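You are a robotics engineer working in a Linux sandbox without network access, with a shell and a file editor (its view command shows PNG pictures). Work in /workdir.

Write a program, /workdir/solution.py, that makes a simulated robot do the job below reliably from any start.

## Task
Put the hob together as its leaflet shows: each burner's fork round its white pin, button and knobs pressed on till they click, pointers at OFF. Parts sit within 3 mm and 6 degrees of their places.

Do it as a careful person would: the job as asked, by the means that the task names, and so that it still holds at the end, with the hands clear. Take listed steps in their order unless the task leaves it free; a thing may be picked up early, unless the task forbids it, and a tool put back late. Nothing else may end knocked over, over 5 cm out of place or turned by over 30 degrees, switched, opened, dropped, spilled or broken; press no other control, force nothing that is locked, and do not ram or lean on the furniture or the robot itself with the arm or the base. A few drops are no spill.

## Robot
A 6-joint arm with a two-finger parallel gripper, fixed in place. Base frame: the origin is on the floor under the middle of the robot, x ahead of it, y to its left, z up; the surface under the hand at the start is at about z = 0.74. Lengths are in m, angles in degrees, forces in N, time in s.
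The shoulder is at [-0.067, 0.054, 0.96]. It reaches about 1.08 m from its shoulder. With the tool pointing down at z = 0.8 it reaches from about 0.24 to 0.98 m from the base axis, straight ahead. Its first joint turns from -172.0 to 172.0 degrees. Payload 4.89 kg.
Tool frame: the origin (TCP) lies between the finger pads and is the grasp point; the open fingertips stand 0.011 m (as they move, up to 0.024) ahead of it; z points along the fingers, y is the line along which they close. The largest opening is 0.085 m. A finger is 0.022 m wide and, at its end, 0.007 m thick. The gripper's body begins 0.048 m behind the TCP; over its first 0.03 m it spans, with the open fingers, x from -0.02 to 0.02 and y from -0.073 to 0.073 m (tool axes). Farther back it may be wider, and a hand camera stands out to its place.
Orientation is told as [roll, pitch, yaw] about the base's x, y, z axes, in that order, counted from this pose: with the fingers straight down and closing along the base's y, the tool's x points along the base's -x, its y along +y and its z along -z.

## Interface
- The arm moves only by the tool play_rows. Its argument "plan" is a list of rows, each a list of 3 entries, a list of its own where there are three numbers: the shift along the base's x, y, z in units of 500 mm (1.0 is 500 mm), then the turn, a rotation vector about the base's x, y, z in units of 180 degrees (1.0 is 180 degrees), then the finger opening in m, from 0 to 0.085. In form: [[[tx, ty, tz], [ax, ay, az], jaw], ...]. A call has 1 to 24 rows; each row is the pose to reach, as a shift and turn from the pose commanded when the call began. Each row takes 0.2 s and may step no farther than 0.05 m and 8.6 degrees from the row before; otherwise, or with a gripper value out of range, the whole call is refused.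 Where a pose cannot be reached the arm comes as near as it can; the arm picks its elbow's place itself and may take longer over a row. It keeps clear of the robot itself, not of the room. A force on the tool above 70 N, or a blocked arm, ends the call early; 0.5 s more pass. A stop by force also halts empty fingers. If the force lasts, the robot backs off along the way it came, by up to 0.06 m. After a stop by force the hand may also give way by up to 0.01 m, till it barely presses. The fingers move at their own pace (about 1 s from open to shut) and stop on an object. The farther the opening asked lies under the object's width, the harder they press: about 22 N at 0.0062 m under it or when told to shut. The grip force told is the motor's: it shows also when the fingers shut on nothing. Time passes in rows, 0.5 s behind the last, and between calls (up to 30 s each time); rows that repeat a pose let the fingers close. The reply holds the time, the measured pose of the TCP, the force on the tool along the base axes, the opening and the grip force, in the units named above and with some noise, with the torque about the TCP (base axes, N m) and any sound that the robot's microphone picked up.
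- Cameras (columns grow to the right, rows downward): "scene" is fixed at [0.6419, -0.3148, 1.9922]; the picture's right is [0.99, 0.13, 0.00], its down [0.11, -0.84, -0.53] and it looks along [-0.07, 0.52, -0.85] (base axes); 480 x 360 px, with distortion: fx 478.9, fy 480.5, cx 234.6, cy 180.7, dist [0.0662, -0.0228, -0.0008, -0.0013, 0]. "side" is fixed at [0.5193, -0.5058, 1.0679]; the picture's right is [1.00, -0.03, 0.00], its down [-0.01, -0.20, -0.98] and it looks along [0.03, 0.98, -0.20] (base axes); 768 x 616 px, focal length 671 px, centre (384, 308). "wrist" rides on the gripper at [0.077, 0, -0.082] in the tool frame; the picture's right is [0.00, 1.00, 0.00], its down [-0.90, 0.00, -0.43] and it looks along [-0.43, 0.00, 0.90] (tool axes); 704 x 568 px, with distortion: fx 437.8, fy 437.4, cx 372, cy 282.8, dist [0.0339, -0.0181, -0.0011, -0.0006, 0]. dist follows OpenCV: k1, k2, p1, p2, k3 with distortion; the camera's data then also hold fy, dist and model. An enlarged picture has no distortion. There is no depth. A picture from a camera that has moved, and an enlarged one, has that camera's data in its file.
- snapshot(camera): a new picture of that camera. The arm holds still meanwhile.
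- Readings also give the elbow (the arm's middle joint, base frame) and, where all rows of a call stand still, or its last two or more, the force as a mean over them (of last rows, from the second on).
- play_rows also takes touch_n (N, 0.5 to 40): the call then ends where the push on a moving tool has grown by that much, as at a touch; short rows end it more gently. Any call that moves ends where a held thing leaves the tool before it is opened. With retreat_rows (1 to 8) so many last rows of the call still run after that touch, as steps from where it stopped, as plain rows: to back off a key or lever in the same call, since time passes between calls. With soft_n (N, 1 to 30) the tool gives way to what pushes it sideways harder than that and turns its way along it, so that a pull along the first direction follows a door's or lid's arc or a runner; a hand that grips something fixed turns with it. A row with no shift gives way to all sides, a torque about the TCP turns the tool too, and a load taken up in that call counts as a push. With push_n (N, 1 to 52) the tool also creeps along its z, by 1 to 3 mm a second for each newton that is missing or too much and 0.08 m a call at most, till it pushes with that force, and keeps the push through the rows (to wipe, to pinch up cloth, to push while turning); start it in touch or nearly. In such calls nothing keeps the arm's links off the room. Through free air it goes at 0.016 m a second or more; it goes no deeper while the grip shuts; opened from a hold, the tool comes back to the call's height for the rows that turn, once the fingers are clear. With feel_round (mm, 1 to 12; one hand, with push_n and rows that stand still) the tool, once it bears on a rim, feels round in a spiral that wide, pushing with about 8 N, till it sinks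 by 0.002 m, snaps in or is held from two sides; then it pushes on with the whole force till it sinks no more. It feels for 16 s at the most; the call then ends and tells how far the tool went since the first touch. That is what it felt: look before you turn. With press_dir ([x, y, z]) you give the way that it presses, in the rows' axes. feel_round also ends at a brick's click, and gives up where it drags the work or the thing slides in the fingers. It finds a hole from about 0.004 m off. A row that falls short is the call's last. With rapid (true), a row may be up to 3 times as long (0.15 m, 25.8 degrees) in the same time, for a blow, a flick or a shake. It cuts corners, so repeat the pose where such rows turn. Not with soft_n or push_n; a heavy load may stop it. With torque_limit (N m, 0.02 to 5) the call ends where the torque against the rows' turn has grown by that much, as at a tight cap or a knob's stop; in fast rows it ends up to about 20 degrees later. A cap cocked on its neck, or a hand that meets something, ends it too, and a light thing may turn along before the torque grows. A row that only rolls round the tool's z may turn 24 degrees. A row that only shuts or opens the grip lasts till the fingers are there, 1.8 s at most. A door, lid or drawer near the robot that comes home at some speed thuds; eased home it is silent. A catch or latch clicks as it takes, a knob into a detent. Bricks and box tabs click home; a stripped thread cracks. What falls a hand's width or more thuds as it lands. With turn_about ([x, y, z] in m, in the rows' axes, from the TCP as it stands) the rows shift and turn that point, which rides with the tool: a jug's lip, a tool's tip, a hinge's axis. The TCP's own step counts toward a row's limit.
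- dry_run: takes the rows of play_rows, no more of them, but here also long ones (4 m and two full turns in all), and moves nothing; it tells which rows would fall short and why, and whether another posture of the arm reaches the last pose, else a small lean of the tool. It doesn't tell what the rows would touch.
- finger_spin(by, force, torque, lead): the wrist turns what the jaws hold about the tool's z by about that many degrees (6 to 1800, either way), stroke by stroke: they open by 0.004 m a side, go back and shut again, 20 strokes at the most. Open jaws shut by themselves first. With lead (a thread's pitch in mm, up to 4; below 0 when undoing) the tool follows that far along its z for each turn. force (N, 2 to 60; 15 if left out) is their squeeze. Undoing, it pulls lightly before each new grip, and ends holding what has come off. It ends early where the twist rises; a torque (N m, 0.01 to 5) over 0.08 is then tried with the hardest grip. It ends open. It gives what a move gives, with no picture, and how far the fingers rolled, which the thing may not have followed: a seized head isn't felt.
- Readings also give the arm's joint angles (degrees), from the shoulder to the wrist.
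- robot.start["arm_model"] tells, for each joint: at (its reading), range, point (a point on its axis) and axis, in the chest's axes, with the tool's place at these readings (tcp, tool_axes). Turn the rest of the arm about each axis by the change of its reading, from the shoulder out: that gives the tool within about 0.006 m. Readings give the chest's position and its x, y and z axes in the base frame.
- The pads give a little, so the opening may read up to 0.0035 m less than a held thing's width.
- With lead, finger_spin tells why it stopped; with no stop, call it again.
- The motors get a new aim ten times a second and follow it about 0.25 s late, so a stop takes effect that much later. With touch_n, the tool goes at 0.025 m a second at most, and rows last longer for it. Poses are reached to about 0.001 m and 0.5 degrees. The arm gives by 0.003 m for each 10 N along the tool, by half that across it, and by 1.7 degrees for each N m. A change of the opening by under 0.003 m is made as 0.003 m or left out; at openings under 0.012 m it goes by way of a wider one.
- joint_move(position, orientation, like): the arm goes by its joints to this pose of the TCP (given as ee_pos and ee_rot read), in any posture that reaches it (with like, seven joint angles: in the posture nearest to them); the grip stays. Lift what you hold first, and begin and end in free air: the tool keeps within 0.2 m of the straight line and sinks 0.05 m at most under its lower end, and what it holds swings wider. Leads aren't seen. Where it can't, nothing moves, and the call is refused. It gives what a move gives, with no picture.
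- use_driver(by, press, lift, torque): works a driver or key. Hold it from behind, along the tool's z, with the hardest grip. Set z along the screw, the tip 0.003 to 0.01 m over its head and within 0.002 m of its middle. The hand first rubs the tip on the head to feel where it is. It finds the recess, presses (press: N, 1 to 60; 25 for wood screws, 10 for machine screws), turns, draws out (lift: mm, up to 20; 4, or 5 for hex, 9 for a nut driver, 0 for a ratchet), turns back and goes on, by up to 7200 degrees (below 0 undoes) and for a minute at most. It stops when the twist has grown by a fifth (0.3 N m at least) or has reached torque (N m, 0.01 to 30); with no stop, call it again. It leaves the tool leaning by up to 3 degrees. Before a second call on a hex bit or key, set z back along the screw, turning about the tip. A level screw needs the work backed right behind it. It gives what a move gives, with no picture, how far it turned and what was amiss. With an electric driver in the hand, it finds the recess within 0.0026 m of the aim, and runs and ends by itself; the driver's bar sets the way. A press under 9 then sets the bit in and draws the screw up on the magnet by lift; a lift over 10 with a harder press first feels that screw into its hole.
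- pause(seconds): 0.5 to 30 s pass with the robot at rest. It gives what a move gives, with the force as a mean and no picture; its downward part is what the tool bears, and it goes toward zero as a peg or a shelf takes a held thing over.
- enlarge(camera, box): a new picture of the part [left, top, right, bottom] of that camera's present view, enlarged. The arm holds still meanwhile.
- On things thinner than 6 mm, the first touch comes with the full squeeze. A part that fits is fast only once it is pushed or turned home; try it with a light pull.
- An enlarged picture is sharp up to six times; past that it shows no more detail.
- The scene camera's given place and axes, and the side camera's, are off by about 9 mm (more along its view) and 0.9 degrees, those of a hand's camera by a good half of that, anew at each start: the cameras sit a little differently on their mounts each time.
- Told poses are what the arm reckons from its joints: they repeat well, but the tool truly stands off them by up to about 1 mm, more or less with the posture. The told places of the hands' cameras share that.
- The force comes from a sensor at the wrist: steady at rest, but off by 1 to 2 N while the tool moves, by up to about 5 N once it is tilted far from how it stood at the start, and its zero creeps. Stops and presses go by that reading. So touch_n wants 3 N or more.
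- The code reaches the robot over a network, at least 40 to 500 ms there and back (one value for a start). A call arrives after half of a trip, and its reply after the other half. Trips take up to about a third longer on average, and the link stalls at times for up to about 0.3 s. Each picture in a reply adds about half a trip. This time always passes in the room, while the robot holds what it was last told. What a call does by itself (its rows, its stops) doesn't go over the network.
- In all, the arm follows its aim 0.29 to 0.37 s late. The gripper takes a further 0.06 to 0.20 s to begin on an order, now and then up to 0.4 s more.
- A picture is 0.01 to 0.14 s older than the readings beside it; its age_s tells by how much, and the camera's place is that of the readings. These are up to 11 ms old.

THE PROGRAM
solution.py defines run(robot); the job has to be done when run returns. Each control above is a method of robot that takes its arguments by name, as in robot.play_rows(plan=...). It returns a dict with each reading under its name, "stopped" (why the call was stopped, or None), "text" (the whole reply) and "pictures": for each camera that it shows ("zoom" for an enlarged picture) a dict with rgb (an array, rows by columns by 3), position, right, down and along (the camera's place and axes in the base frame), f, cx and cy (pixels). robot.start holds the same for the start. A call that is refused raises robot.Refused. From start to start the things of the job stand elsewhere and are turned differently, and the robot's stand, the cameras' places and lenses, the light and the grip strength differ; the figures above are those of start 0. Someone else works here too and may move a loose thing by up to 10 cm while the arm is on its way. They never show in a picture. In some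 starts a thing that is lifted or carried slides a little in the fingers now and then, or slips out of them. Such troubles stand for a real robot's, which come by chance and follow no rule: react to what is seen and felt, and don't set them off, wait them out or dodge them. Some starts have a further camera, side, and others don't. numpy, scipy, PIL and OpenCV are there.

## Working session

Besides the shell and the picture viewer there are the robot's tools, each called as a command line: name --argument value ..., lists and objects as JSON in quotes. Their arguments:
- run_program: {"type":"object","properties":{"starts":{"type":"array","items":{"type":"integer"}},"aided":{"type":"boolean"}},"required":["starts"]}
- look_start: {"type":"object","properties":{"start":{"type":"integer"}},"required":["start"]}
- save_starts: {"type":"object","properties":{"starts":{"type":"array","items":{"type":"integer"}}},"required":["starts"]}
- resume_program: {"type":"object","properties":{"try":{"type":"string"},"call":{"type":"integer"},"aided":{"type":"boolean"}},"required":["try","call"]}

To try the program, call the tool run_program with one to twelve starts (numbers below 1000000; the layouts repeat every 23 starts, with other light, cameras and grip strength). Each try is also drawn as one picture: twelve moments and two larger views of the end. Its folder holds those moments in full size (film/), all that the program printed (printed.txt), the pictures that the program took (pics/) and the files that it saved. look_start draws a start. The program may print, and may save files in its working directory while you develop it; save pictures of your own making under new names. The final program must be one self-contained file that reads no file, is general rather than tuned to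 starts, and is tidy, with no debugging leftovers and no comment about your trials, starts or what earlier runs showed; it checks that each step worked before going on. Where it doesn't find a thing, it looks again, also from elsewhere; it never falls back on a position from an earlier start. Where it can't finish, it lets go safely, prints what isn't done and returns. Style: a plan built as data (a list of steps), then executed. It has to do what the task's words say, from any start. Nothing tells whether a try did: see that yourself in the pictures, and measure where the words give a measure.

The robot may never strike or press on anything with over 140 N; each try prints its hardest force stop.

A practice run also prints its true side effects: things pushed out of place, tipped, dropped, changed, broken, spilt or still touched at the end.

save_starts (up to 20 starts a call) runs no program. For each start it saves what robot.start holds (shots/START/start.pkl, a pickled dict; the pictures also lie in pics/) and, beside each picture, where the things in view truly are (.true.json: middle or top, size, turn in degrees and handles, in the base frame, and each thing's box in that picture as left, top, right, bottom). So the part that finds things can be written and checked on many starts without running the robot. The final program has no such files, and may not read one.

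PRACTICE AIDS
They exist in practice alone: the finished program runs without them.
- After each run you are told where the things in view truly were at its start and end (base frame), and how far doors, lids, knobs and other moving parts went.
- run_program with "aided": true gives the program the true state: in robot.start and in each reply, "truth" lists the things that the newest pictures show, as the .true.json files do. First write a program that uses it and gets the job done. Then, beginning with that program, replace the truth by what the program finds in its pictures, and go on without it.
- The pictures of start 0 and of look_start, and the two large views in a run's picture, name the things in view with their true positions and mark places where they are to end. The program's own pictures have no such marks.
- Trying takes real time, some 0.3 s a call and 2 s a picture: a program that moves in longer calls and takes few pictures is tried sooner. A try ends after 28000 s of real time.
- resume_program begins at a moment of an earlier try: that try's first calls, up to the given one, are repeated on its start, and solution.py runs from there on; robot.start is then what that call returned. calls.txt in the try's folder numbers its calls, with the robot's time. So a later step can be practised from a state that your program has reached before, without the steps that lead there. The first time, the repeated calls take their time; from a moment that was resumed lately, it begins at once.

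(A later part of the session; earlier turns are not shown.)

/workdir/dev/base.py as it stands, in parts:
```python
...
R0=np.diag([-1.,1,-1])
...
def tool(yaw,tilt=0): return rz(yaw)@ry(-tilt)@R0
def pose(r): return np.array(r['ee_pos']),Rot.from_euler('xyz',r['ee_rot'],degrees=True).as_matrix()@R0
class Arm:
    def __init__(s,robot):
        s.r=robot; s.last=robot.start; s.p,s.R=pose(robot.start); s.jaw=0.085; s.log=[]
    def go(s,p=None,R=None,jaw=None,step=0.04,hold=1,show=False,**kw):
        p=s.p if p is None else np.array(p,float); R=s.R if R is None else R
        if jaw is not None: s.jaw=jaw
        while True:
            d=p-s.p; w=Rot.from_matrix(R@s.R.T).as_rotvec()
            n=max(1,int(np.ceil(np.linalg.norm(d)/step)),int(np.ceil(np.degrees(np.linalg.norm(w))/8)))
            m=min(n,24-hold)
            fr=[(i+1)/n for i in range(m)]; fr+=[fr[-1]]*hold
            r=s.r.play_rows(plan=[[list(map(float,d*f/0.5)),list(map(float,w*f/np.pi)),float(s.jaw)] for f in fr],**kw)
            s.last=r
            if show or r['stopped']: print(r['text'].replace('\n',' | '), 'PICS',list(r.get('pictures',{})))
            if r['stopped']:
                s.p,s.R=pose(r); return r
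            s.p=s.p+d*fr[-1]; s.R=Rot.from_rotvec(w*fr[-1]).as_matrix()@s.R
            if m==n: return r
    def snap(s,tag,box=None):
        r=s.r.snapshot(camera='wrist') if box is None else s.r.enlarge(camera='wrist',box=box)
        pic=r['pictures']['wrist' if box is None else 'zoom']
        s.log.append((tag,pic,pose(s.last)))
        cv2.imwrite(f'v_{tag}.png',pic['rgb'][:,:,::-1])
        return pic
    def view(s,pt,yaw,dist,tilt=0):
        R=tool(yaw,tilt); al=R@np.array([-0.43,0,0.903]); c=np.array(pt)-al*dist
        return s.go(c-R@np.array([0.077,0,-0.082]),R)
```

View /workdir/pics/a.png

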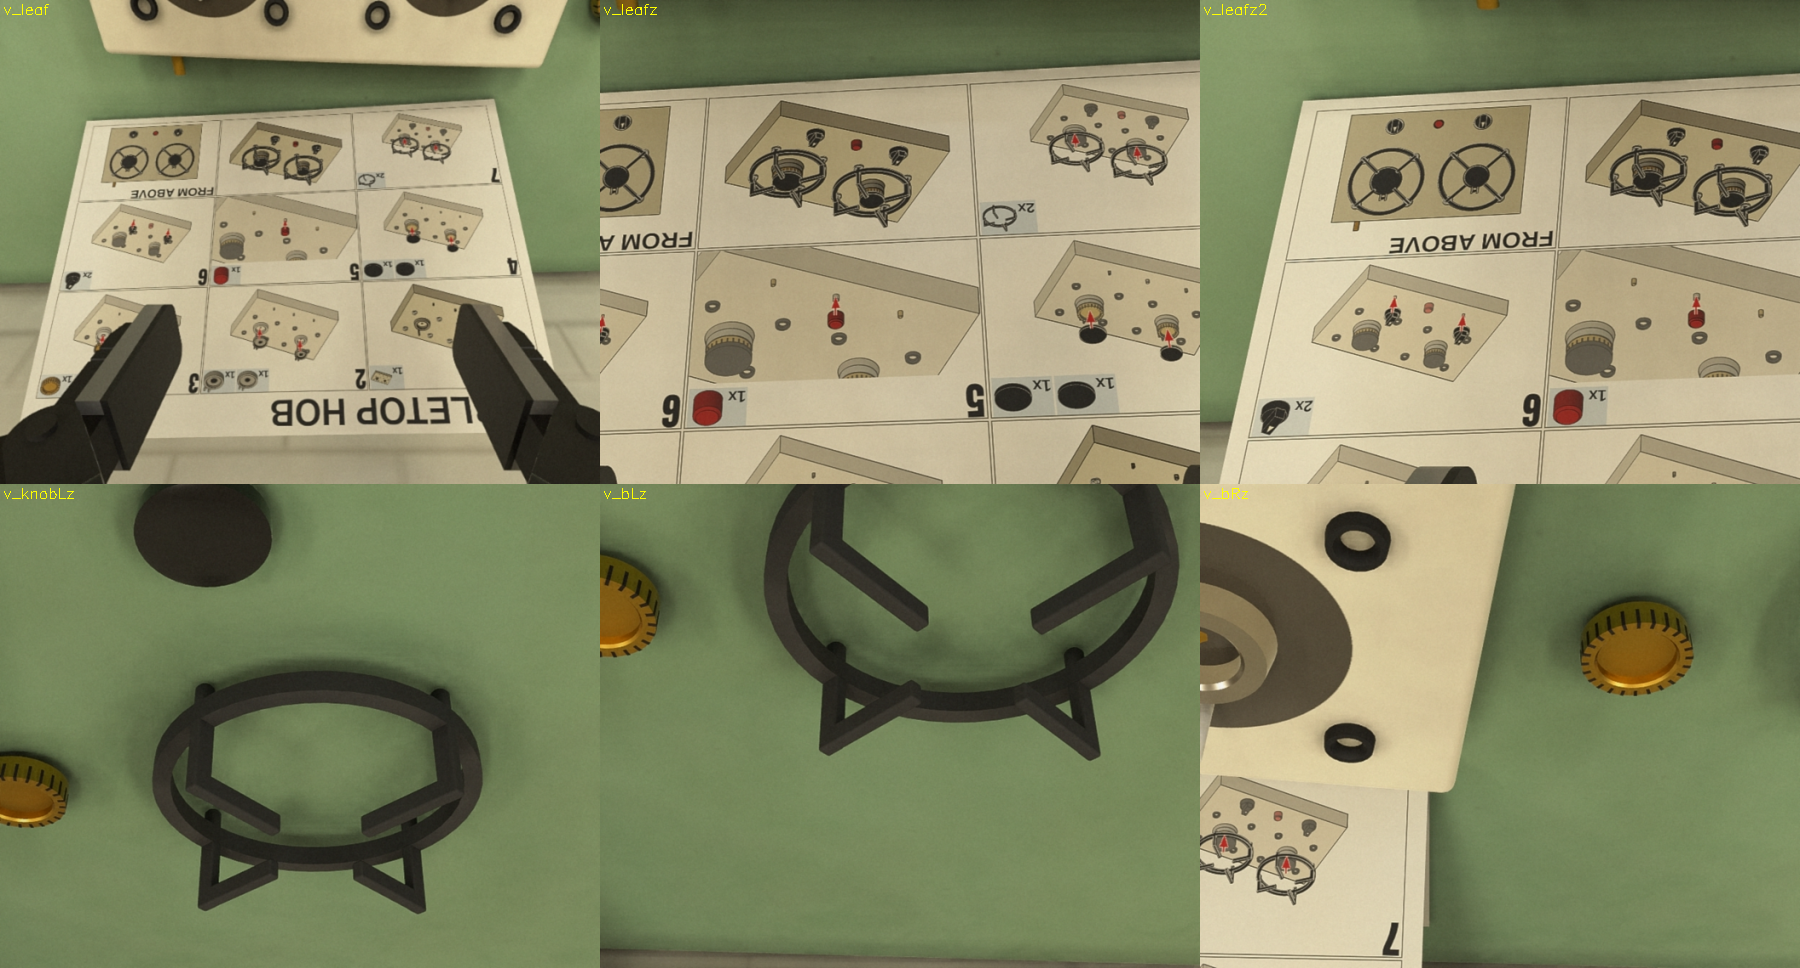

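View /workdir/pics/b.png

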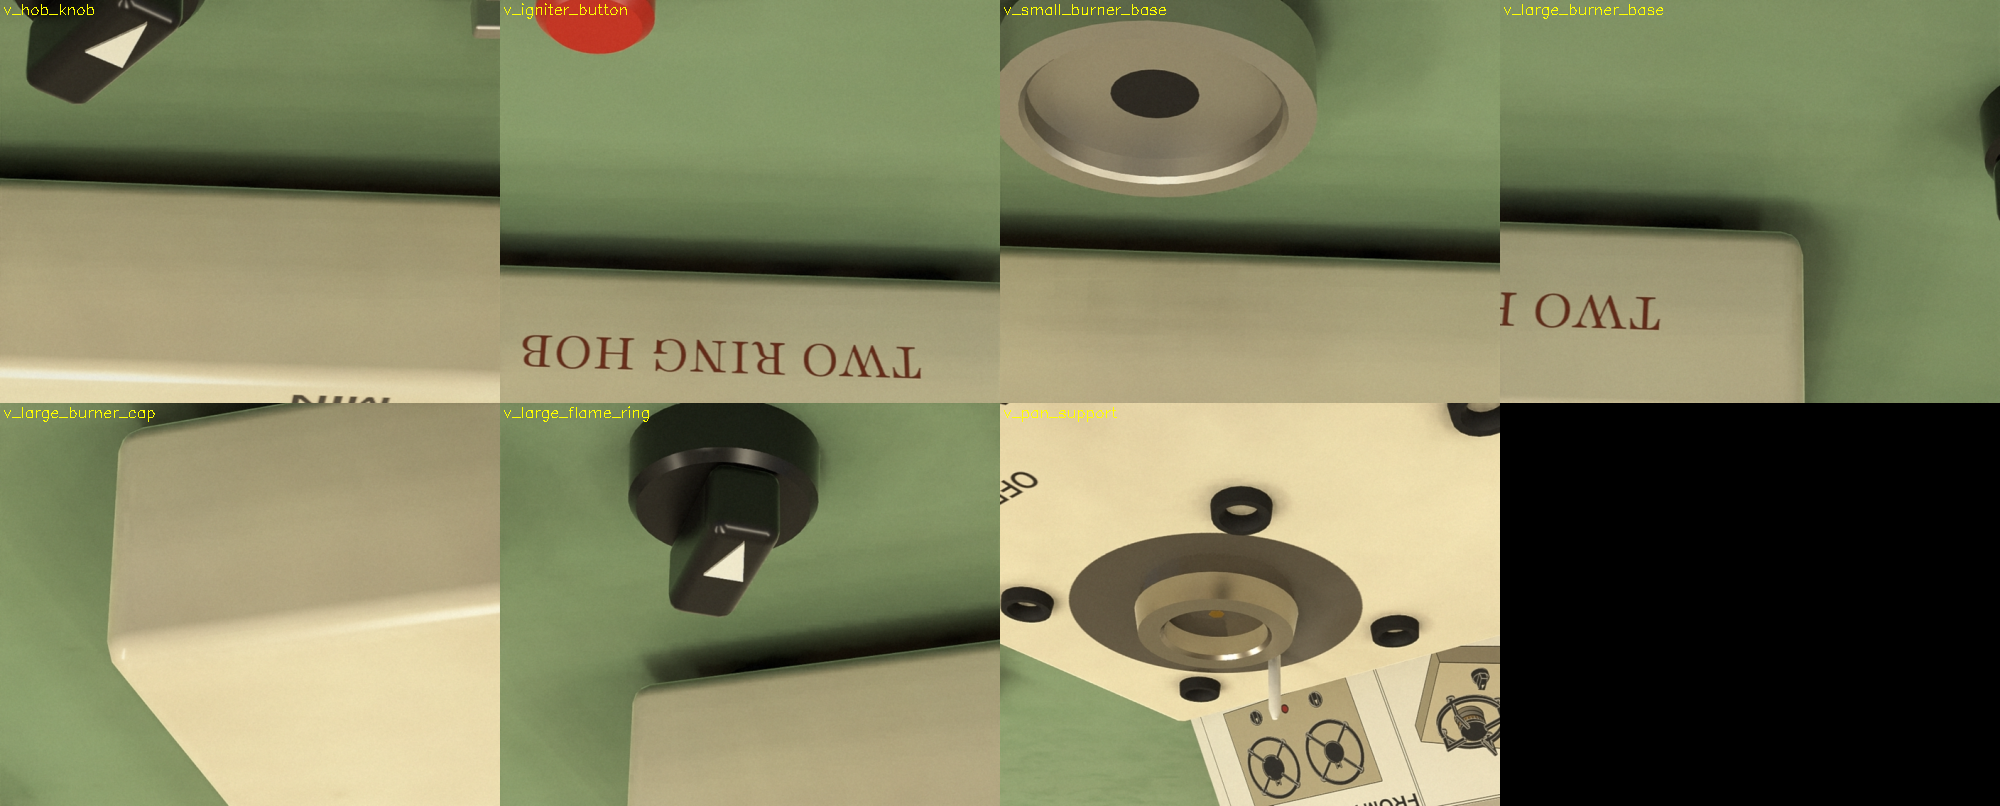

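```bash
cd /workdir; python3 -c "
import pickle,numpy as np
from scipy.spatial.transform import Rotation as Rot
np.set_printoptions(precision=3,suppress=True)
for t,p,(x,R) in pickle.load(open('runs/005_start3/log.pkl','rb')): print(t,x,Rot.from_matrix(R@np.diag([-1,1,-1])).as_euler('xyz',degrees=True),p['position'],p['along'])
"; cat runs/005_start3/calls.txt | head -30; cat runs/005_start3/printed.txt
```

```text
leaf [0.578 0.639 1.067] [  0.  -15.   42.9] [0.508 0.574 1.125] [ 0.478  0.443 -0.759]
leafz [0.578 0.639 1.067] [  0.  -15.   42.9] [0.508 0.574 1.125] [ 0.478  0.443 -0.759]
leafz2 [0.578 0.639 1.067] [  0.  -15.   42.9] [0.508 0.574 1.126] [ 0.478  0.443 -0.758]
hob_knob [0.338 0.282 0.889] [  0.1 -35.   45. ] [0.26  0.205 0.912] [ 0.616  0.616 -0.491]
igniter_button [0.17  0.422 0.884] [ -0.2 -35.1  45. ] [0.092 0.344 0.906] [ 0.618  0.614 -0.49 ]
small_burner_base [0.254 0.338 0.885] [  0.1 -35.3  45. ] [0.176 0.26  0.907] [ 0.618  0.617 -0.488]
large_burner_base [0.146 0.478 0.885] [ -0.2 -35.   45. ] [0.069 0.4   0.907] [ 0.619  0.614 -0.491]
large_flame_ring [0.306 0.287 0.882] [  0.  -35.1  25. ] [0.207 0.241 0.904] [ 0.792  0.365 -0.489]
large_burner_cap [0.4   0.325 0.882] [ -0.1 -35.1  25. ] [0.3   0.279 0.904] [ 0.792  0.365 -0.489]
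pan_support [0.412 0.52  0.912] [ -0.3 -35.4   4.7] [0.303 0.511 0.933] [ 0.872  0.068 -0.486]
knobLz [0.101 0.675 0.953] [  0.6 -27.3  49.6] [0.033 0.593 0.99 ] [ 0.511  0.613 -0.603]
bLz [0.189 0.75  0.963] [  0.6 -27.3  49.5] [0.12  0.669 1.   ] [ 0.511  0.613 -0.603]
bRz [0.3   0.621 0.963] [  0.8 -27.5  49.5] [0.232 0.54  1.   ] [ 0.51   0.615 -0.602]
1 2.9 s play_rows
2 5.7 s play_rows
3 5.8 s snapshot
4 6.1 s enlarge
5 6.3 s enlarge
6 9.1 s play_rows
7 11.0 s play_rows
8 11.1 s enlarge
9 13.3 s play_rows
10 13.5 s enlarge
11 15.1 s play_rows
12 15.2 s enlarge
13 17.2 s play_rows
14 17.3 s enlarge
15 19.6 s play_rows
16 19.8 s enlarge
17 21.4 s play_rows
18 21.5 s enlarge
19 23.6 s play_rows
20 23.7 s enlarge
21 25.3 s play_rows
22 28.0 s play_rows
23 28.1 s enlarge
24 29.8 s play_rows
25 29.9 s enlarge
26 31.9 s play_rows
27 32.0 s enlarge
```

```bash
cd /workdir; cat > dev/vis0.py <<'E'
import numpy as np, cv2, pickle
from scipy.spatial.transform import Rotation as Rot
from scipy.optimize import least_squares
from scipy.ndimage import map_coordinates
def rz(a): return Rot.from_euler('z',a,degrees=True).as_matrix()
class View:
    def __init__(s,pic,mount=None):
        s.rgb=pic['rgb']; s.f=np.array([pic['f'],pic.get('fy',pic['f'])]); s.c=np.array([pic['cx'],pic['cy']])
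        s.dist=np.array(pic.get('dist',np.zeros(5)),float)
        s.R0=Rot.from_matrix(np.array([pic['right'],pic['down'],pic['along']]).T).as_matrix(); s.p0=np.array(pic['position'],float)
        s.set(np.zeros(6) if mount is None else mount)
    def set(s,m):
        s.p=s.p0+s.R0@m[:3]; s.R=s.R0@Rot.from_rotvec(m[3:6]).as_matrix()
    def project(s,P):
        q=(np.asarray(P)-s.p)@s.R; z=np.maximum(q[...,2],1e-3); x=q[...,0]/z; y=q[...,1]/z
        k1,k2,p1,p2,k3=s.dist; r=np.minimum(x*x+y*y,2); g=1+k1*r+k2*r*r+k3*r**3
        return np.stack([x*g+2*p1*x*y+p2*(r+2*x*x),y*g+p1*(r+2*y*y)+2*p2*x*y],-1)*s.f+s.c
    def ortho(s,c,yaw,half,res):
        a=np.arange(-half[0],half[0]+1e-9,res); b=np.arange(half[1],-half[1]-1e-9,-res)
        X,Y=np.meshgrid(a,b); P=np.stack([X,Y,0*X],-1)@rz(yaw).T+c
        uv=s.project(P).astype(np.float32)
        return cv2.remap(s.rgb,uv[...,0],uv[...,1],cv2.INTER_LINEAR)
E
python3 -c "
import sys; sys.path.insert(0,'dev')
from vis0 import *
L={t:p for t,p,_ in pickle.load(open('runs/004_start3/log.pkl','rb'))}
print(L['bLz'].keys(), L['bLz']['f'],L['bLz']['cx'],L['bLz']['cy'])
o=[View(L[k]).ortho(np.array([.491,.569,.79]),-49,(.2,.15),.0005) for k in ('hobtop','hob')]
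m=np.hstack(o)[:,:,::-1].copy()
for i in range(0,801,100):
  for k in (0,801): cv2.line(m,(i+k,0),(i+k,600),(255,0,0),1)
for i in range(0,601,100): cv2.line(m,(0,i),(1600,i),(255,0,0),1)
cv2.imwrite('pics/a.png',m)
"
```

```text
dict_keys(['position', 'right', 'down', 'along', 'f', 'cx', 'cy', 'age_s', 'rgb']) 879.9 351.7 284.1
```

View /workdir/pics/a.png

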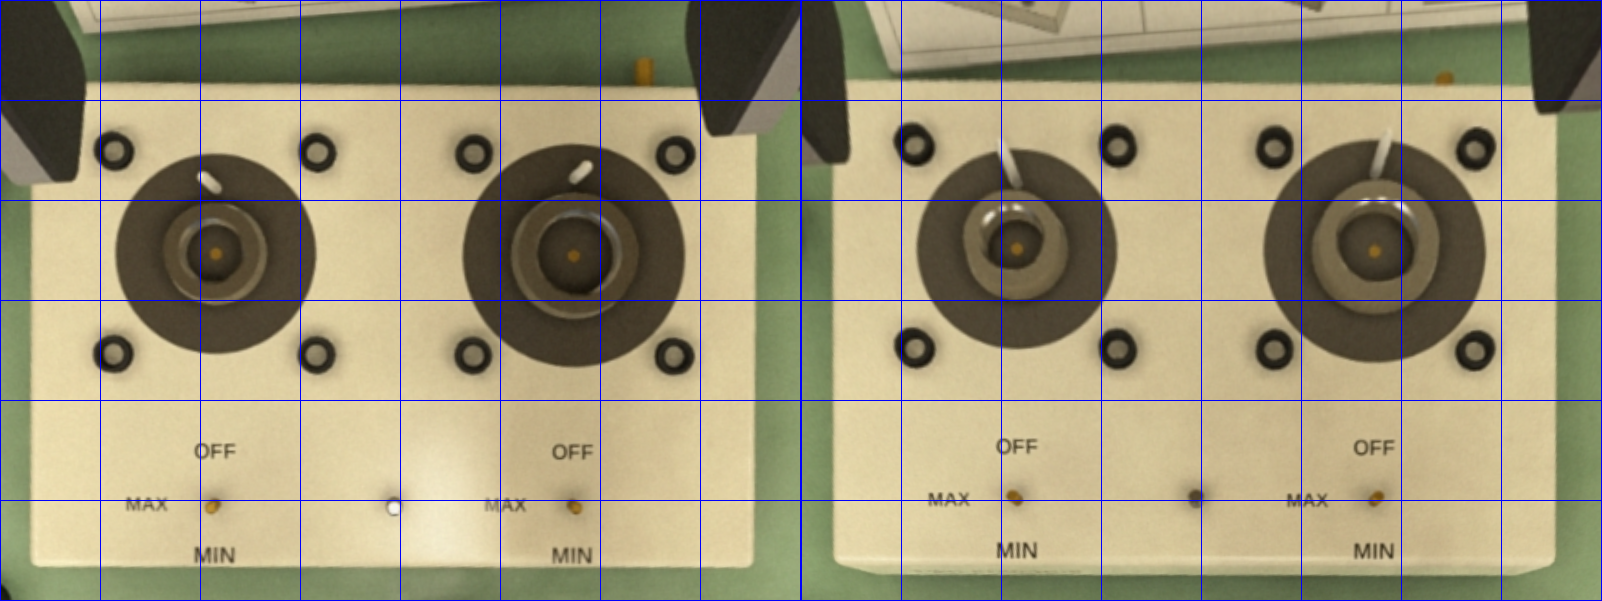

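```bash
cd /workdir; python3 - <<'E'
s=open('dev/base.py').read()
s=s.replace("""            if show or r['stopped']: print(r['text'].replace('\\n',' | '), 'PICS',list(r.get('pictures',{})))
            if r['stopped']:""","""            extra={k:v for k,v in r.items() if k not in STD}
            if show or r['stopped'] or extra: print(short(r),extra)
            if r['stopped'] or np.linalg.norm(pose(r)[0]-s.p-d*fr[-1])>0.02:""")
s=s.replace("class Arm:","""STD=('stopped','text','clock','ee_pos','ee_rot','force','ft_torque','gripper_width','grasp_force','joint angles','elbow','chest position','chest axes','pictures','truth',"joints allow a turn about the tool's z of")
def short(r): return ' | '.join(l for l in r['text'].split('\\n') if not l.startswith(('elbow','chest','joints allow')))
class Arm:""")
s=s.replace("        cv2.imwrite(f'v_{tag}.png',pic['rgb'][:,:,::-1])\n","        cv2.imwrite(f'v_{tag}.png',pic['rgb'][:,:,::-1]); s.truth=r.get('truth')\n")
open('dev/base.py','w').write(s)
E
cat > dev/e3.py <<'E'
def run(robot):
    a=Arm(robot); T={}
    for t in robot.start['truth']: T.setdefault(t['name'],[]).append(t)
    h=T['tabletop hob'][0]; c=np.array(h['centre']); H=rz(h['yaw'])
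    a.go([0.35,0.4,1.05],tool(45))
    i=0
    for yaw,tilt,d in ((45,0,.33),(45,25,.33),(-35,0,.33),(-35,-20,.3),(45,-20,.33),(125,0,.33),(125,20,.33),(125,-20,.3),(200,0,.36)):
        a.view(c+H@[0,-.02,0],yaw,d,tilt); a.snap(f'hob{i}'); i+=1
    a.go(a.p+[0,0,0.05],tool(100))
    for n,q in (('knobL',[-0.09,-0.10,0.01]),('btn',[0,-0.10,0.01]),('knobR',[0.09,-0.10,0.01]),('bL',[-0.09,0.025,0.02]),('bR',[0.09,0.025,0.02])):
        for j,(yaw,tilt) in enumerate(((45,30),(-20,10))):
            a.view(c+H@q,yaw,0.22,tilt); a.snap(f'{n}{j}',[372-140,283-113,372+140,283+113])
    a.go(a.p+[0,0,0.1])
    for n,i in (('large flame ring',0),('large burner cap',0),('pan support',1),('small burner base',0),('hob knob',1),('large burner base',0),('igniter button',0),('small burner cap',0),('small flame ring',0)):
        t=T[n][i]; y0=np.degrees(np.arctan2(t['centre'][1],t['centre'][0]))
        for j,(yaw,tilt) in enumerate(((y0,-15),(y0+70,20),(y0-70,20))):
            if 'pan' in n: tilt=[0,10,10][j]; yaw=y0+[0,30,-70][j]
            a.view(t['centre'],yaw,0.24 if 'pan' not in n else 0.3,tilt); a.snap(n.replace(' ','_')+str(j),[372-88,283-71,372+88,283+71] if 'pan' not in n else [372-150,283-121,372+150,283+121])
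    pickle.dump((a.log,T),open('log.pkl','wb'))
    a.go([0.35,0.4,1.05],tool(45))
    r=a.go([0.3,0.3,0.95],tool(45,50),show=True)
    print(r['text'])
    print(robot.dry_run(plan=[[[1.,1,0],[0,0,0],0.05]])['text'])
E
cat dev/base.py dev/e3.py > solution.py
```

```text
(no output)
```

run_program --starts '[3]' --aided true

```text
start 3: the program ran to its end; ended at 165 s after 98 calls; force stops 0; side effects: none; picture: runs/006_start3/film.png
truly, at the start (base frame, m): tabletop hob middle [0.491, 0.569, 0.783], turned -49.0 degrees; small burner base middle [0.468, 0.268, 0.751], turned 131.0 degrees; small flame ring middle [0.374, 0.794, 0.748], turned 174.0 degrees; small burner cap middle [0.196, 0.738, 0.747], turned -160.0 degrees; pan support middle [0.26, 0.874, 0.766], turned 47.0 degrees; large burner base middle [0.361, 0.408, 0.751], turned -137.0 degrees; large flame ring middle [0.59, 0.123, 0.748], turned 91.0 degrees; large burner cap middle [0.684, 0.161, 0.747], turned 18.0 degrees; pan support middle [0.743, 0.309, 0.766], turned -40.0 degrees; hob knob middle [0.214, 0.633, 0.753], turned -156.0 degrees; hob knob middle [0.43, 0.336, 0.753], turned 97.0 degrees; igniter button middle [0.263, 0.475, 0.748], turned 7.0 degrees
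truly, at the end (base frame, m): tabletop hob middle [0.491, 0.569, 0.783], turned -49.0 degrees; small burner base middle [0.468, 0.268, 0.751], turned 131.0 degrees; small flame ring middle [0.374, 0.794, 0.748], turned 174.0 degrees; small burner cap middle [0.196, 0.738, 0.747], turned -160.0 degrees; pan support middle [0.26, 0.874, 0.766], turned 47.0 degrees; large burner base middle [0.361, 0.408, 0.751], turned -137.0 degrees; large flame ring middle [0.59, 0.123, 0.748], turned 91.0 degrees; large burner cap middle [0.684, 0.161, 0.747], turned 18.0 degrees; pan support middle [0.743, 0.309, 0.766], turned -40.0 degrees; hob knob middle [0.214, 0.633, 0.753], turned -156.0 degrees; hob knob middle [0.43, 0.336, 0.753], turned 97.0 degrees; igniter button middle [0.263, 0.475, 0.748], turned 7.0 degrees
clock: 151.1 | ee_pos: [0.3603, 0.7964, 0.8831] | ee_rot: [-1.4, 12.5, 60.5] | force: [-1.2, -1.0, -0.7] | ft_torque: [0.11, -0.18, 0.02] | gripper_width: 0.0853 | grasp_force: 0.0 | joint angles: [60.7, 75.4, 0.0, 3.7, 66.6, 91.3, 0.1] | out of reach, approached as far as the arm can: row 9 (row 9: joint 3 at its end (1 is at the shoulder); short by 0.019 m and 5.0 degrees) {'out of reach, approached as far as the arm can': 'row 9 (row 9: joint 3 at its end (1 is at the shoulder); short by 0.019 m and 5.0 degrees)'}
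clock: 164.6 | ee_pos: [0.2903, 0.311, 0.9654] | ee_rot: [3.7, -43.8, 39.4] | force: [-0.8, 1.9, 1.4] | ft_torque: [-0.32, 0.06, -0.21] | gripper_width: 0.0853 | grasp_force: 0.1 | joint angles: [23.1, -24.8, 0.0, 158.9, 176.0, 75.2, -12.1] | out of reach, approached as far as the arm can: row 6 (row 6: the arm would meet the robot's body; short by 0.004 m and 1.0 degrees) {'out of reach, approached as far as the arm can': "row 6 (row 6: the arm would meet the robot's body; short by 0.004 m and 1.0 degrees)"}
clock: 164.6
ee_pos: [0.2903, 0.311, 0.9654]
ee_rot: [3.7, -43.8, 39.4]
force: [-0.8, 1.9, 1.4]
ft_torque: [-0.32, 0.06, -0.21]
gripper_width: 0.0853
grasp_force: 0.1
joint angles: [23.1, -24.8, 0.0, 158.9, 176.0, 75.2, -12.1]
elbow: [-0.1068, -0.064, 1.3462]
out of reach, approached as far as the arm can: row 6 (row 6: the arm would meet the robot's body; short by 0.004 m and 1.0 degrees)
joints allow a turn about the tool's z of: [180.0, -160.0]
chest position: [-0.0001, -0.0001, 0.9599]
chest axes: [[1.0, 0.0, 0.0], [0.0, 1.0, 0.0], [0.0, 0.0, 1.0]]
would fall short: row 1 (row 1: joint 3 at its end (1 is at the shoulder); short by 0.032 m and 0.0 degrees; no clear posture reaches the last pose from here)
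```

```bash
cd /workdir; cat >> dev/vis0.py <<'E'
def circle(c,r,n=40):
    a=np.arange(n)*2*np.pi/n; u=np.stack([np.cos(a),np.sin(a),0*a],-1)
    return np.array(c)+r*u, np.stack([-u[:,1],u[:,0],0*a],-1), u
def normals(v,P,T):
    t=v.project(P+1e-4*T)-v.project(P); t/=np.linalg.norm(t,axis=1)[:,None]+1e-12
    return np.stack([t[:,1],-t[:,0]],-1)
def search(v,P,N,reach,img=None):
    uv=v.project(P); s=np.arange(-reach-1,reach+1.01,.5)
    img=v.rgb.astype(np.float32) if img is None else img
    T=np.stack([-N[:,1],N[:,0]],-1); prof=0
    for k in (-1,0,1):
        q=(uv[:,None]+k*T[:,None]+s[None,:,None]*N[:,None]).astype(np.float32)
        prof=prof+cv2.remap(img,q[...,0],q[...,1],cv2.INTER_LINEAR,borderMode=cv2.BORDER_REPLICATE)/3
    g=np.linalg.norm(prof[:,4:]-prof[:,:-4],axis=-1); s=s[2:-2]
    i=np.clip(g.argmax(1),1,len(s)-2); k=np.arange(len(P))
    a,b,c=g[k,i-1],g[k,i],g[k,i+1]
    off=s[i]+.5*np.clip(.5*(a-c)/np.minimum(a-2*b+c,-1e-6),-1,1)
    ok=(uv>3).all(1)&(uv[:,0]<img.shape[1]-4)&(uv[:,1]<img.shape[0]-4)&(b>=a)&(b>=c)
    return uv+off[:,None]*N,b*ok
def outline(v,P,n=36):
    uv=v.project(P); a=np.arange(n)*2*np.pi/n; N=np.stack([np.cos(a),np.sin(a)],-1)
    return (uv@N.T).argmax(0),N
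E
cat > dev/ba_hob.py <<'E'
import sys; sys.path.insert(0,'dev')
from vis0 import *
np.set_printoptions(precision=4,suppress=True,linewidth=200)
log,T=pickle.load(open('runs/006_start3/log.pkl','rb'))
V=[View(p) for t,p,_ in log if t.startswith('hob') and not t.startswith('hob_')]+[View(p) for t,p,_ in log if t[:2] in('bL','bR')]
# x,y,z,yaw, mount6, bx, r1,r2, sock d, sock r, sock h, dy
x=np.r_[.4985,.5755,.79,-49,np.zeros(6),.09,.05,.056,.0502,.009,.005,0]
x[:2]=np.array([.491,.569])+(rz(-49)@[0,.025,0])[:2]
def model(x):
    out=[]
    for sx,r in ((-1,x[11]),(1,x[12])):
        P,Tn,u=circle([sx*x[10],0,0],r,60); out.append(('c',P,Tn))
        for a in (-1,1):
            for b in (-1,1):
                c=np.array([sx*x[10]+a*x[13],b*x[13]+x[16],0])
                out.append(('s',np.vstack([circle(c,x[14],48)[0],circle(c+[0,0,x[15]],x[14],48)[0]]),None))
    R=rz(x[3])
    return [(k,P@R.T+x[:3],None if t is None else t@R.T) for k,P,t in out]
for reach in (10,8,5,3,2,2):
    obs=[]; M=model(x)
    for vi,v in enumerate(V):
        v.set(x[4:10])
        for mi,(k,P,t) in enumerate(M):
            if k=='c': idx=np.arange(len(P)); N=normals(v,P,t)
            else: idx,N=outline(v,P,16)
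            if reach>5 and k=='s': continue
            q,g=search(v,P[idx],N,reach*(2 if v.f[0]>600 else 1)); ok=g>40
            obs.append((vi,mi,idx[ok],N[ok],q[ok]))
    def res(x):
        M=model(x)
        for v in V: v.set(x[4:10])
        return np.concatenate([((V[vi].project(M[mi][1][idx])-q)*N).sum(1)*438/V[vi].f[0] for vi,mi,idx,N,q in obs]+[(x[10:]-x0[10:])*100])
    x0=x.copy()
    s=least_squares(res,x,loss='cauchy',f_scale=max(.3,reach/5),x_scale='jac'); x=s.x
    print(reach,x,np.median(np.abs(s.fun)),len(s.fun))
np.save('dev/x3.npy',x)
k=0
for vi in range(len(V)):
    n=sum(len(o[2]) for o in obs if o[0]==vi); print(vi,n,np.median(np.abs(s.fun[k:k+n]))); k+=n
E
python3 dev/ba_hob.py
```

```text
10 [  0.5083   0.5857   0.7957 -49.0988   0.0019   0.0036   0.0011   0.0045  -0.0068   0.0002   0.0879   0.0489   0.0548   0.0502   0.009    0.005    0.    ] 0.5509495402278349 1293
8 [  0.5083   0.5857   0.7956 -49.0808   0.0021   0.0034   0.0012   0.004   -0.0072  -0.0001   0.0879   0.0489   0.0548   0.0502   0.009    0.005    0.    ] 0.5405651550826506 1287
5 [  0.5082   0.5858   0.7953 -49.092    0.0023   0.0031   0.001    0.003   -0.0075  -0.0007   0.0879   0.049    0.0549   0.0494   0.0091   0.0041  -0.0001] 0.5134014946399157 2550
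3 [  0.5082   0.5858   0.7951 -49.0679   0.0026   0.0026   0.0012   0.0017  -0.0083  -0.0017   0.0879   0.049    0.0549   0.0494   0.0092   0.0041  -0.0001] 0.443224757379292 2503
2 [  0.5081   0.5858   0.795  -49.0601   0.0028   0.0023   0.0013   0.0011  -0.0088  -0.0021   0.0879   0.0489   0.0549   0.0494   0.0092   0.0042  -0.0001] 0.36447970115877115 2248
2 [  0.5081   0.5858   0.7949 -49.0659   0.0028   0.0023   0.0013   0.001   -0.0089  -0.0022   0.0879   0.0489   0.0549   0.0494   0.0092   0.0042  -0.0001] 0.347917025965234 2208
0 220 0.18872017320912407
1 245 0.12202463909039186
2 247 0.27564175027556037
3 158 1.0745669662645199
4 204 0.23127503787810813
5 214 0.3425308153447601
6 133 0.8239366075549567
7 158 0.9646150664665387
8 237 0.3895822113668205
9 108 0.3724399550534433
10 95 0.5988009603936211
11 111 0.3586988538614195
12 71 0.6346396222456664
```

```bash
cd /workdir; cat > dev/ba2.py <<'E'
import sys; sys.path.insert(0,'dev')
from vis0 import *
np.set_printoptions(precision=2,suppress=True,linewidth=200)
log,T=pickle.load(open('runs/006_start3/log.pkl','rb'))
L=[(t,p,ps) for t,p,ps in log if t.startswith('hob') and not t.startswith('hob_')]+[(t,p,ps) for t,p,ps in log if t[:2] in('bL','bR')]
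V=[View(p) for t,p,_ in L]
x=np.load('dev/x3.npy'); x[10:]=[.088,.049,.055,.0495,.0092,.0042,0]
def model(x):
    out=[]
    for sx,r in ((-1,x[11]),(1,x[12])):
        P,Tn,u=circle([sx*x[10],0,0],r,60); out.append(('c',P,Tn))
        for a in (-1,1):
            for b in (-1,1):
                c=np.array([sx*x[10]+a*x[13],b*x[13]+x[16],0])
                out.append(('s',np.vstack([circle(c,x[14],48)[0],circle(c+[0,0,x[15]],x[14],48)[0]]),None))
    R=rz(x[3])
    return [(k,P@R.T+x[:3],None if t is None else t@R.T) for k,P,t in out]
M=model(x)
for vi,v in enumerate(V):
    v.set(x[4:10]); d=np.zeros(6)
    def W(P,d): return (P-x[:3])@Rot.from_rotvec(d[3:]).as_matrix().T+x[:3]+d[:3]
    for reach in (5,3,2,2):
        obs=[]
        for mi,(k,P,t) in enumerate(M):
            Q=W(P,d)
            if k=='c': idx=np.arange(len(P)); N=normals(v,Q,t)
            else: idx,N=outline(v,Q,16)
            q,g=search(v,Q[idx],N,reach*(2 if v.f[0]>600 else 1)); ok=g>40
            obs.append((P[idx[ok]],N[ok],q[ok]))
        P,N,q=[np.vstack(a) for a in zip(*obs)]
        s=least_squares(lambda d:((v.project(W(P,d))-q)*N).sum(1)*438/v.f[0],d,loss='cauchy',f_scale=.3,x_scale='jac'); d=s.x
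    ps=L[vi][2]
    print(L[vi][0],d[:3]*1000,np.degrees(d[3:]),round(np.median(np.abs(s.fun)),3),len(P), 'cam in tool',(v.p0-ps[0])@ps[1]*1000, L[vi][1]['age_s'])
print(v.R0.T@ps[1])
E
python3 dev/ba2.py
```

```text
hob0 [-0.11 -0.05  0.03] [ 0.24 -0.05 -0.03] 0.129 219 cam in tool [ 77.22  -0.12 -80.9 ] 0.03
hob1 [ 0.32  0.29 -0.37] [ 0.1  -0.05 -0.04] 0.102 245 cam in tool [ 77.03  -0.17 -81.27] 0.052
hob2 [ 0.16 -0.26 -0.98] [-0.17  0.38 -0.04] 0.129 247 cam in tool [ 76.84  -0.19 -81.37] 0.045
hob3 [0.82 0.96 0.61] [0.   0.27 0.02] 0.176 248 cam in tool [ 76.92  -0.16 -81.38] 0.024
hob4 [-0.17 -0.05  0.5 ] [ 0.39 -0.13 -0.07] 0.149 203 cam in tool [ 76.96  -0.06 -81.3 ] 0.053
hob5 [-0.09  0.16  0.62] [ 0.86  0.25 -0.05] 0.126 247 cam in tool [ 76.86   0.07 -81.37] 0.033
hob6 [0.74 0.41 2.28] [ 0.89  0.14 -0.22] 0.103 246 cam in tool [ 77.06   0.39 -81.12] 0.048
hob7 [-0.33 -1.5  -0.79] [0.71 0.31 0.05] 0.156 248 cam in tool [ 77.04   0.55 -81.17] 0.045
hob8 [-0.01 -0.15  0.09] [ 0.56  0.85 -0.06] 0.113 248 cam in tool [ 76.7   -0.09 -81.2 ] 0.05
bL0 [ 0.21 -0.17 -0.3 ] [ 0.07 -0.12 -0.06] 0.071 111 cam in tool [ 77.09  -0.24 -81.33] 0.03
bL1 [ 0.59 -0.08  0.06] [-0.29  0.28 -0.07] 0.073 94 cam in tool [ 77.32  -0.35 -81.36] 0.042
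bR0 [ 0.73  0.47 -0.53] [ 0.25 -0.2   0.03] 0.106 113 cam in tool [ 77.16   0.05 -81.04] 0.054
bR1 [ 1.32  0.49 -0.85] [-0.2   0.17 -0.13] 0.103 84 cam in tool [ 76.76  -0.23 -81.16] 0.025
[[-0.    1.   -0.  ]
 [-0.9  -0.   -0.43]
 [-0.43  0.    0.9 ]]
```

```bash
cd /workdir; cat >> dev/ba2.py <<'E'
print('joint fit')
OBS=[]
for vi,v in enumerate(V):
    v.set(x[4:10]); d=np.zeros(6)
    for reach in (5,3,2,2):
        obs=[]
        for mi,(k,P,t) in enumerate(M):
            Q=W(P,d)
            if k=='c': idx=np.arange(len(P)); N=normals(v,Q,t)
            else: idx,N=outline(v,Q,16)
            q,g=search(v,Q[idx],N,reach*(2 if v.f[0]>600 else 1)); ok=g>40
            obs.append((P[idx[ok]],N[ok],q[ok]))
        P,N,q=[np.vstack(a) for a in zip(*obs)]
        s=least_squares(lambda d:((v.project(W(P,d))-q)*N).sum(1)*438/v.f[0],d,loss='cauchy',f_scale=.3,x_scale='jac'); d=s.x
    OBS.append(((P-x[:3])@rz(x[3]),N,q))
for mode in ('pos','pos+rot'):
  def res(y):
    out=[]
    for vi,v in enumerate(V):
        v.set(y[4:10]); P,N,q=OBS[vi]; e=y[10+6*vi:16+6*vi]
        v.p=v.p+e[:3]; v.R=Rot.from_rotvec(e[3:]).as_matrix()@v.R
        out.append(((v.project(P@rz(y[3]).T+y[:3])-q)*N).sum(1)*438/v.f[0])
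    e=y[10:].reshape(-1,6)
    return np.concatenate(out+[e[:,:3].ravel()*300,e[:,3:].ravel()*(1e5 if mode=='pos' else 200)])
  s=least_squares(res,np.r_[x[:10],np.zeros(6*len(V))],loss='soft_l1',f_scale=.3,x_scale='jac'); y=s.x
  print(mode,y[:3]*1000,y[3],y[4:7]*1000,np.degrees(y[7:10]),np.median(np.abs(s.fun)),s.cost)
  e=y[10:].reshape(-1,6); print(np.c_[e[:,:3]*1000,np.degrees(e[:,3:])])
E
python3 dev/ba2.py | tail -29
```

```text
joint fit
pos [508.55 585.61 795.92] -49.15135814092587 [1.99 4.79 0.12] [ 0.44 -0.42 -0.09] 0.2640422431607247 127.12056391123159
[[ 0.43  0.09  0.13 -0.   -0.    0.  ]
 [ 0.27  0.05  0.75  0.   -0.    0.  ]
 [ 0.44  0.22  1.41 -0.   -0.    0.  ]
 [-0.31 -0.79 -0.57 -0.   -0.    0.  ]
 [ 0.2  -0.17 -0.32 -0.   -0.    0.  ]
 [ 0.23 -0.35 -1.25 -0.   -0.    0.  ]
 [-1.04  0.31 -2.92 -0.   -0.    0.  ]
 [ 0.86  0.52  0.61 -0.   -0.   -0.  ]
 [ 0.4  -0.74 -0.62 -0.   -0.   -0.  ]
 [-0.08  0.38  0.16  0.   -0.   -0.  ]
 [-0.36  0.57  0.14  0.   -0.   -0.  ]
 [-0.49 -0.18  0.14  0.   -0.   -0.  ]
 [-0.8  -0.06  0.67  0.   -0.   -0.  ]]
pos+rot [510.04 584.11 796.13] -49.14750281116281 [0.76 4.49 0.12] [ 0.31 -0.48 -0.06] 0.13830681392252375 60.74457665952552
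[[-0.18  0.02 -0.12 -0.09 -0.13  0.01]
 [-0.14 -0.37 -0.24  0.02 -0.16 -0.01]
 [ 0.03  0.36 -0.53 -0.01 -0.52  0.01]
 [-0.51  0.29 -0.94 -0.16 -0.41 -0.03]
 [-0.11  0.14 -0.23 -0.17 -0.06  0.05]
 [ 0.03 -0.03  0.85 -0.62 -0.12  0.03]
 [-0.04 -0.19  0.18 -0.65 -0.05  0.18]
 [ 0.23  0.34  1.1  -0.46 -0.17 -0.06]
 [-0.37 -0.06  0.48 -0.58 -0.56  0.02]
 [ 0.28  0.01 -0.17  0.03 -0.05 -0.03]
 [ 0.58  0.11 -0.81  0.1  -0.33 -0.01]
 [-0.2  -0.35  0.35 -0.1  -0.   -0.05]
 [ 0.45 -0.28  0.2   0.04 -0.18  0.01]]
```

```bash
cd /workdir; cat > dev/kin.py <<'E'
import numpy as np
from scipy.spatial.transform import Rotation as Rot
class Kin:
    def __init__(s,start):
        m=start['arm_model']; k=[0,1,3,4,5,6]
        C=np.array(start['chest axes']).T; o=np.array(start['chest position'])
        s.at=np.radians(np.array(m['at'])[k]); s.range=np.radians(np.array(m['range'])[k])
        s.pt=np.array(m['point'])[k]@C.T+o; s.ax=np.array(m['axis'])[k]@C.T
        s.ax/=np.linalg.norm(s.ax,axis=1)[:,None]
        s.tcp=C@m['tcp']+o; s.R=C@np.array(m['tool_axes']).T
    def fk(s,q):
        R=np.eye(3); t=np.zeros(3); P=[];A=[]
        for p,a,d in zip(s.pt,s.ax,q-s.at):
            P.append(R@p+t); A.append(R@a)
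            r=Rot.from_rotvec(a*d).as_matrix(); t=t+R@(p-r@p); R=R@r
        return R@s.tcp+t,R@s.R,np.array(P),np.array(A)
    def ik(s,p,R,q):
        for i in range(60):
            x,Q,P,A=s.fk(q); e=np.r_[p-x,Rot.from_matrix(R@Q.T).as_rotvec()]
            if np.abs(e).max()<1e-5: break
            J=np.vstack([np.cross(A,x-P).T,A.T]); d=np.linalg.solve(J.T@J+1e-5*np.eye(6),J.T@e)
            q=q+d*min(1,.3/np.abs(d).max())
        return q
E
cat >> dev/ba2.py <<'E'
print('joint offsets')
from kin import *
K=Kin(pickle.load(open('shots/3/start.pkl','rb')))
q=K.at; TW=[]
for t,p,ps in L:
    q=K.ik(ps[0],ps[1],q); TW.append(K.fk(q)[2:]); print(np.degrees(q))
for mode in ('joint','tilt','both'):
  def res(y):
    out=[]
    for vi,v in enumerate(V):
        v.set(y[4:10]); P,N,q=OBS[vi]; Pj,A=TW[vi]
        dq=np.r_[0,y[10:14],0]
        w=dq@A; v.p=v.p+dq@np.cross(A,v.p-Pj); v.R=Rot.from_rotvec(w).as_matrix()@v.R
        out.append(((v.project(P@(Rot.from_rotvec([y[14],y[15],0]).as_matrix()@rz(y[3])).T+y[:3])-q)*N).sum(1)*438/v.f[0])
    return np.concatenate(out+[y[10:14]*(1e5 if mode=='tilt' else 100),y[14:16]*(1e5 if mode=='joint' else 100)])
  s=least_squares(res,np.r_[x[:10],np.zeros(6)],loss='soft_l1',f_scale=.3,x_scale='jac'); y=s.x
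  print(mode,y[:3]*1000,y[3],y[4:7]*1000,np.degrees(y[7:]),np.median(np.abs(s.fun)),s.cost)
  k=0;o=[]
  for P,N,q in OBS: o.append(np.median(np.abs(s.fun[k:k+len(P)]))); k+=len(P)
  print(np.array(o))
E
python3 dev/ba2.py | tail -19
```

```text
[ 41.82  19.56  88.1  107.67  90.1   -2.87]
[ 40.38   4.94 125.6  155.46  88.01  -4.27]
[ 47.53  28.35  75.37 103.66  90.21  82.54]
[34.22 30.4  75.57 98.78 71.4  67.88]
[42.49 43.42 46.4  69.74 91.03 -2.54]
[ 36.58  25.74  79.27 105.22  90.11 -88.21]
[  23.14   25.22   86.6   107.76   70.3  -102.43]
[ 50.06  34.34  69.75  98.69 109.39 -73.83]
[  39.84   37.2    57.22   94.71   90.11 -160.25]
[ 50.38  27.89 107.86 165.74  92.64   4.57]
[ 54.83  39.74  70.86 113.26  99.65  74.51]
[ 31.08  23.26 115.31 167.85  83.14 -12.19]
[ 40.39  33.02  82.85 120.81  98.71  60.32]
joint [512.01 583.56 794.72] -49.250997707470255 [0.38 4.07 0.51] [ 0.33 -0.15  0.18  0.17 -0.11  0.1   0.51  0.    0.  ] 0.1965119319159997 84.30459214054494
[0.14 0.22 0.19 0.18 0.16 0.18 0.18 0.18 0.12 0.35 0.43 0.31 0.39]
tilt [510.03 583.71 795.64] -49.20564222316448 [0.63 3.73 0.41] [ 0.27 -0.17  0.16 -0.   -0.    0.    0.33  0.06  0.11] 0.3429999202373949 358.7572042914359
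[0.23 0.58 0.2  0.54 0.27 0.33 0.66 0.49 0.16 0.53 0.38 0.28 0.55]
both [511.99 583.45 793.85] -49.23696240080835 [0.33 4.22 0.39] [ 0.35 -0.14  0.18  0.27 -0.15  0.09  0.51 -0.07  0.11] 0.1899629417348098 83.12799427872602
[0.14 0.23 0.19 0.19 0.16 0.16 0.17 0.17 0.16 0.3  0.41 0.29 0.42]
```

```bash
cd /workdir; cat > dev/e4.py <<'E'
def proj(pic,P):
    d=np.array(P)-pic['position']; z=d@pic['along']
    return pic['cx']+pic['f']*(d@pic['right'])/z, pic['cy']+pic['f']*(d@pic['down'])/z
def run(robot):
    a=Arm(robot); T={}
    for t in robot.start['truth']: T.setdefault(t['name'],[]).append(t)
    side=robot.start['pictures']['side']
    S=np.array([0.52,-0.15,1.08])
    def show(tag,w=100,dz=-0.012):
        u,v=proj(side,a.p+[0,0,dz])
        r=robot.enlarge(camera='side',box=[int(u-w),int(v-w*.802),int(u+w),int(v+w*.802)])
        pic=r['pictures']['zoom']; a.log.append((tag,pic,pose(a.last))); cv2.imwrite(f'v_{tag}.png',pic['rgb'][:,:,::-1])
    a.go([0.5,0.2,1.08],tool(0))
    a.go(S,tool(90))
    for j in (0.085,0.06,0.04,0.02,0.0):
        a.go(jaw=j,hold=4,show=True); show(f'jaw{j}',170,0.04)
    a.go(R=tool(0)); show('jawside',220,0.06)
    print(robot.pause(seconds=1)['force'])
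    a.go(jaw=0.085)
    for n,i,z in (('small burner base',0,0.770),('large burner base',0,0.768),('large flame ring',0,0.765),('large burner cap',0,0.763),('hob knob',1,0.778),('igniter button',0,0.770)):
        t=T[n][i]; c=np.array(t['centre']); tag=n.replace(' ','_')
        yaw=(t['yaw']+90-30+90)%180-90+30 if 'base' in n or 'knob' in n else 45
        w=t['size'][0]+0.015 if 'knob' not in n else 0.025
        a.go([c[0],c[1],0.95],tool(yaw),jaw=w)
        a.go([c[0],c[1],z+0.03]); a.snap(tag+'_pre'); a.go([c[0],c[1],z],step=0.01)
        f0=robot.pause(seconds=1)['force']
        a.go(jaw=0,hold=3,show=True); a.snap(tag+'_grip')
        a.go([c[0],c[1],0.95]); print(n,f0,robot.pause(seconds=1)['force'])
        a.go([0.5,0.2,1.08]); a.go(S,tool(0)); show(tag+'_s0',80)
        a.go(S,tool(90,-50)); show(tag+'_s1',80,0)
        a.go(S,tool(0)); a.go([0.5,0.2,1.08]);
        a.go([c[0],c[1],0.95],tool(yaw)); a.go([c[0],c[1],z+0.01]); a.go([c[0],c[1],z-0.005],step=0.005,touch_n=4,show=True)
        a.go(jaw=w,hold=3); a.go([c[0],c[1],0.95])
    pickle.dump((a.log,T),open('log.pkl','wb'))
E
cat dev/base.py dev/e4.py > solution.py
```

```text
(no output)
```

run_program --starts '[0]' --aided true

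```text
start 0: the program crashed; ended at 9 s after 4 calls; force stops 0; side effects: none; picture: runs/007_start0/film.png
truly, at the start (base frame, m): tabletop hob middle [0.599, 0.531, 0.783], turned -138.0 degrees; small burner base middle [0.6, 0.257, 0.751], turned 79.0 degrees; small flame ring middle [0.236, 0.802, 0.748], turned -166.0 degrees; small burner cap middle [0.333, 0.567, 0.747], turned -163.0 degrees; pan support middle [0.379, 0.901, 0.766], turned -51.0 degrees; large burner base middle [0.139, 0.661, 0.751], turned -157.0 degrees; large flame ring middle [0.819, 0.152, 0.748], turned -64.0 degrees; large burner cap middle [0.715, 0.285, 0.747], turned 25.0 degrees; pan support middle [0.853, 0.384, 0.766], turned -117.0 degrees; hob knob middle [0.37, 0.434, 0.753], turned -163.0 degrees; hob knob middle [0.449, 0.341, 0.753], turned 85.0 degrees; igniter button middle [0.423, 0.398, 0.748], turned -47.0 degrees
truly, at the end (base frame, m): tabletop hob middle [0.599, 0.531, 0.783], turned -138.0 degrees; small burner base middle [0.6, 0.257, 0.751], turned 79.0 degrees; small flame ring middle [0.236, 0.802, 0.748], turned -166.0 degrees; small burner cap middle [0.333, 0.567, 0.747], turned -163.0 degrees; pan support middle [0.379, 0.901, 0.766], turned -51.0 degrees; large burner base middle [0.139, 0.661, 0.751], turned -157.0 degrees; large flame ring middle [0.819, 0.152, 0.748], turned -64.0 degrees; large burner cap middle [0.715, 0.285, 0.747], turned 25.0 degrees; pan support middle [0.853, 0.384, 0.766], turned -117.0 degrees; hob knob middle [0.37, 0.434, 0.753], turned -163.0 degrees; hob knob middle [0.449, 0.341, 0.753], turned 85.0 degrees; igniter button middle [0.423, 0.398, 0.748], turned -47.0 degrees
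clock: 8.8 | ee_pos: [0.5202, -0.1501, 1.0796] | ee_rot: [0.1, 0.2, 90.1] | force: [0.1, 0.2, -0.1] | mean force: [0.01, 0.17, -0.19] | ft_torque: [-0.03, 0.02, -0.01] | gripper_width: 0.0853 | grasp_force: 0.0 | joint angles: [-34.0, -2.9, 0.0, 102.1, 99.2, 90.2, -124.1] {'mean force': [0.01, 0.17, -0.19]}
Traceback (most recent call last):
  File "solution.py", line 53, in run
    a.go(jaw=j,hold=4,show=True); show(f'jaw{j}',170,0.04)
                                  ~~~~^^^^^^^^^^^^^^^^^^^^
  File "solution.py", line 48, in show
    r=robot.enlarge(camera='side',box=[int(u-w),int(v-w*.802),int(u+w),int(v+w*.802)])
Refused: -74 is not a number from 0 to 616
```

```bash
cd /workdir; sed -i 's/S=np.array(\[0.52,-0.15,1.08\])/S=np.array([0.52,-0.12,1.04])/; s/box=\[int(u-w),int(v-w\*.802),int(u+w),int(v+w\*.802)\]/box=[int(u-w),max(0,int(v-w*.802)),int(u+w),int(v+w*.802)]/' dev/e4.py; cat dev/base.py dev/e4.py > solution.py
```

```text
(no output)
```

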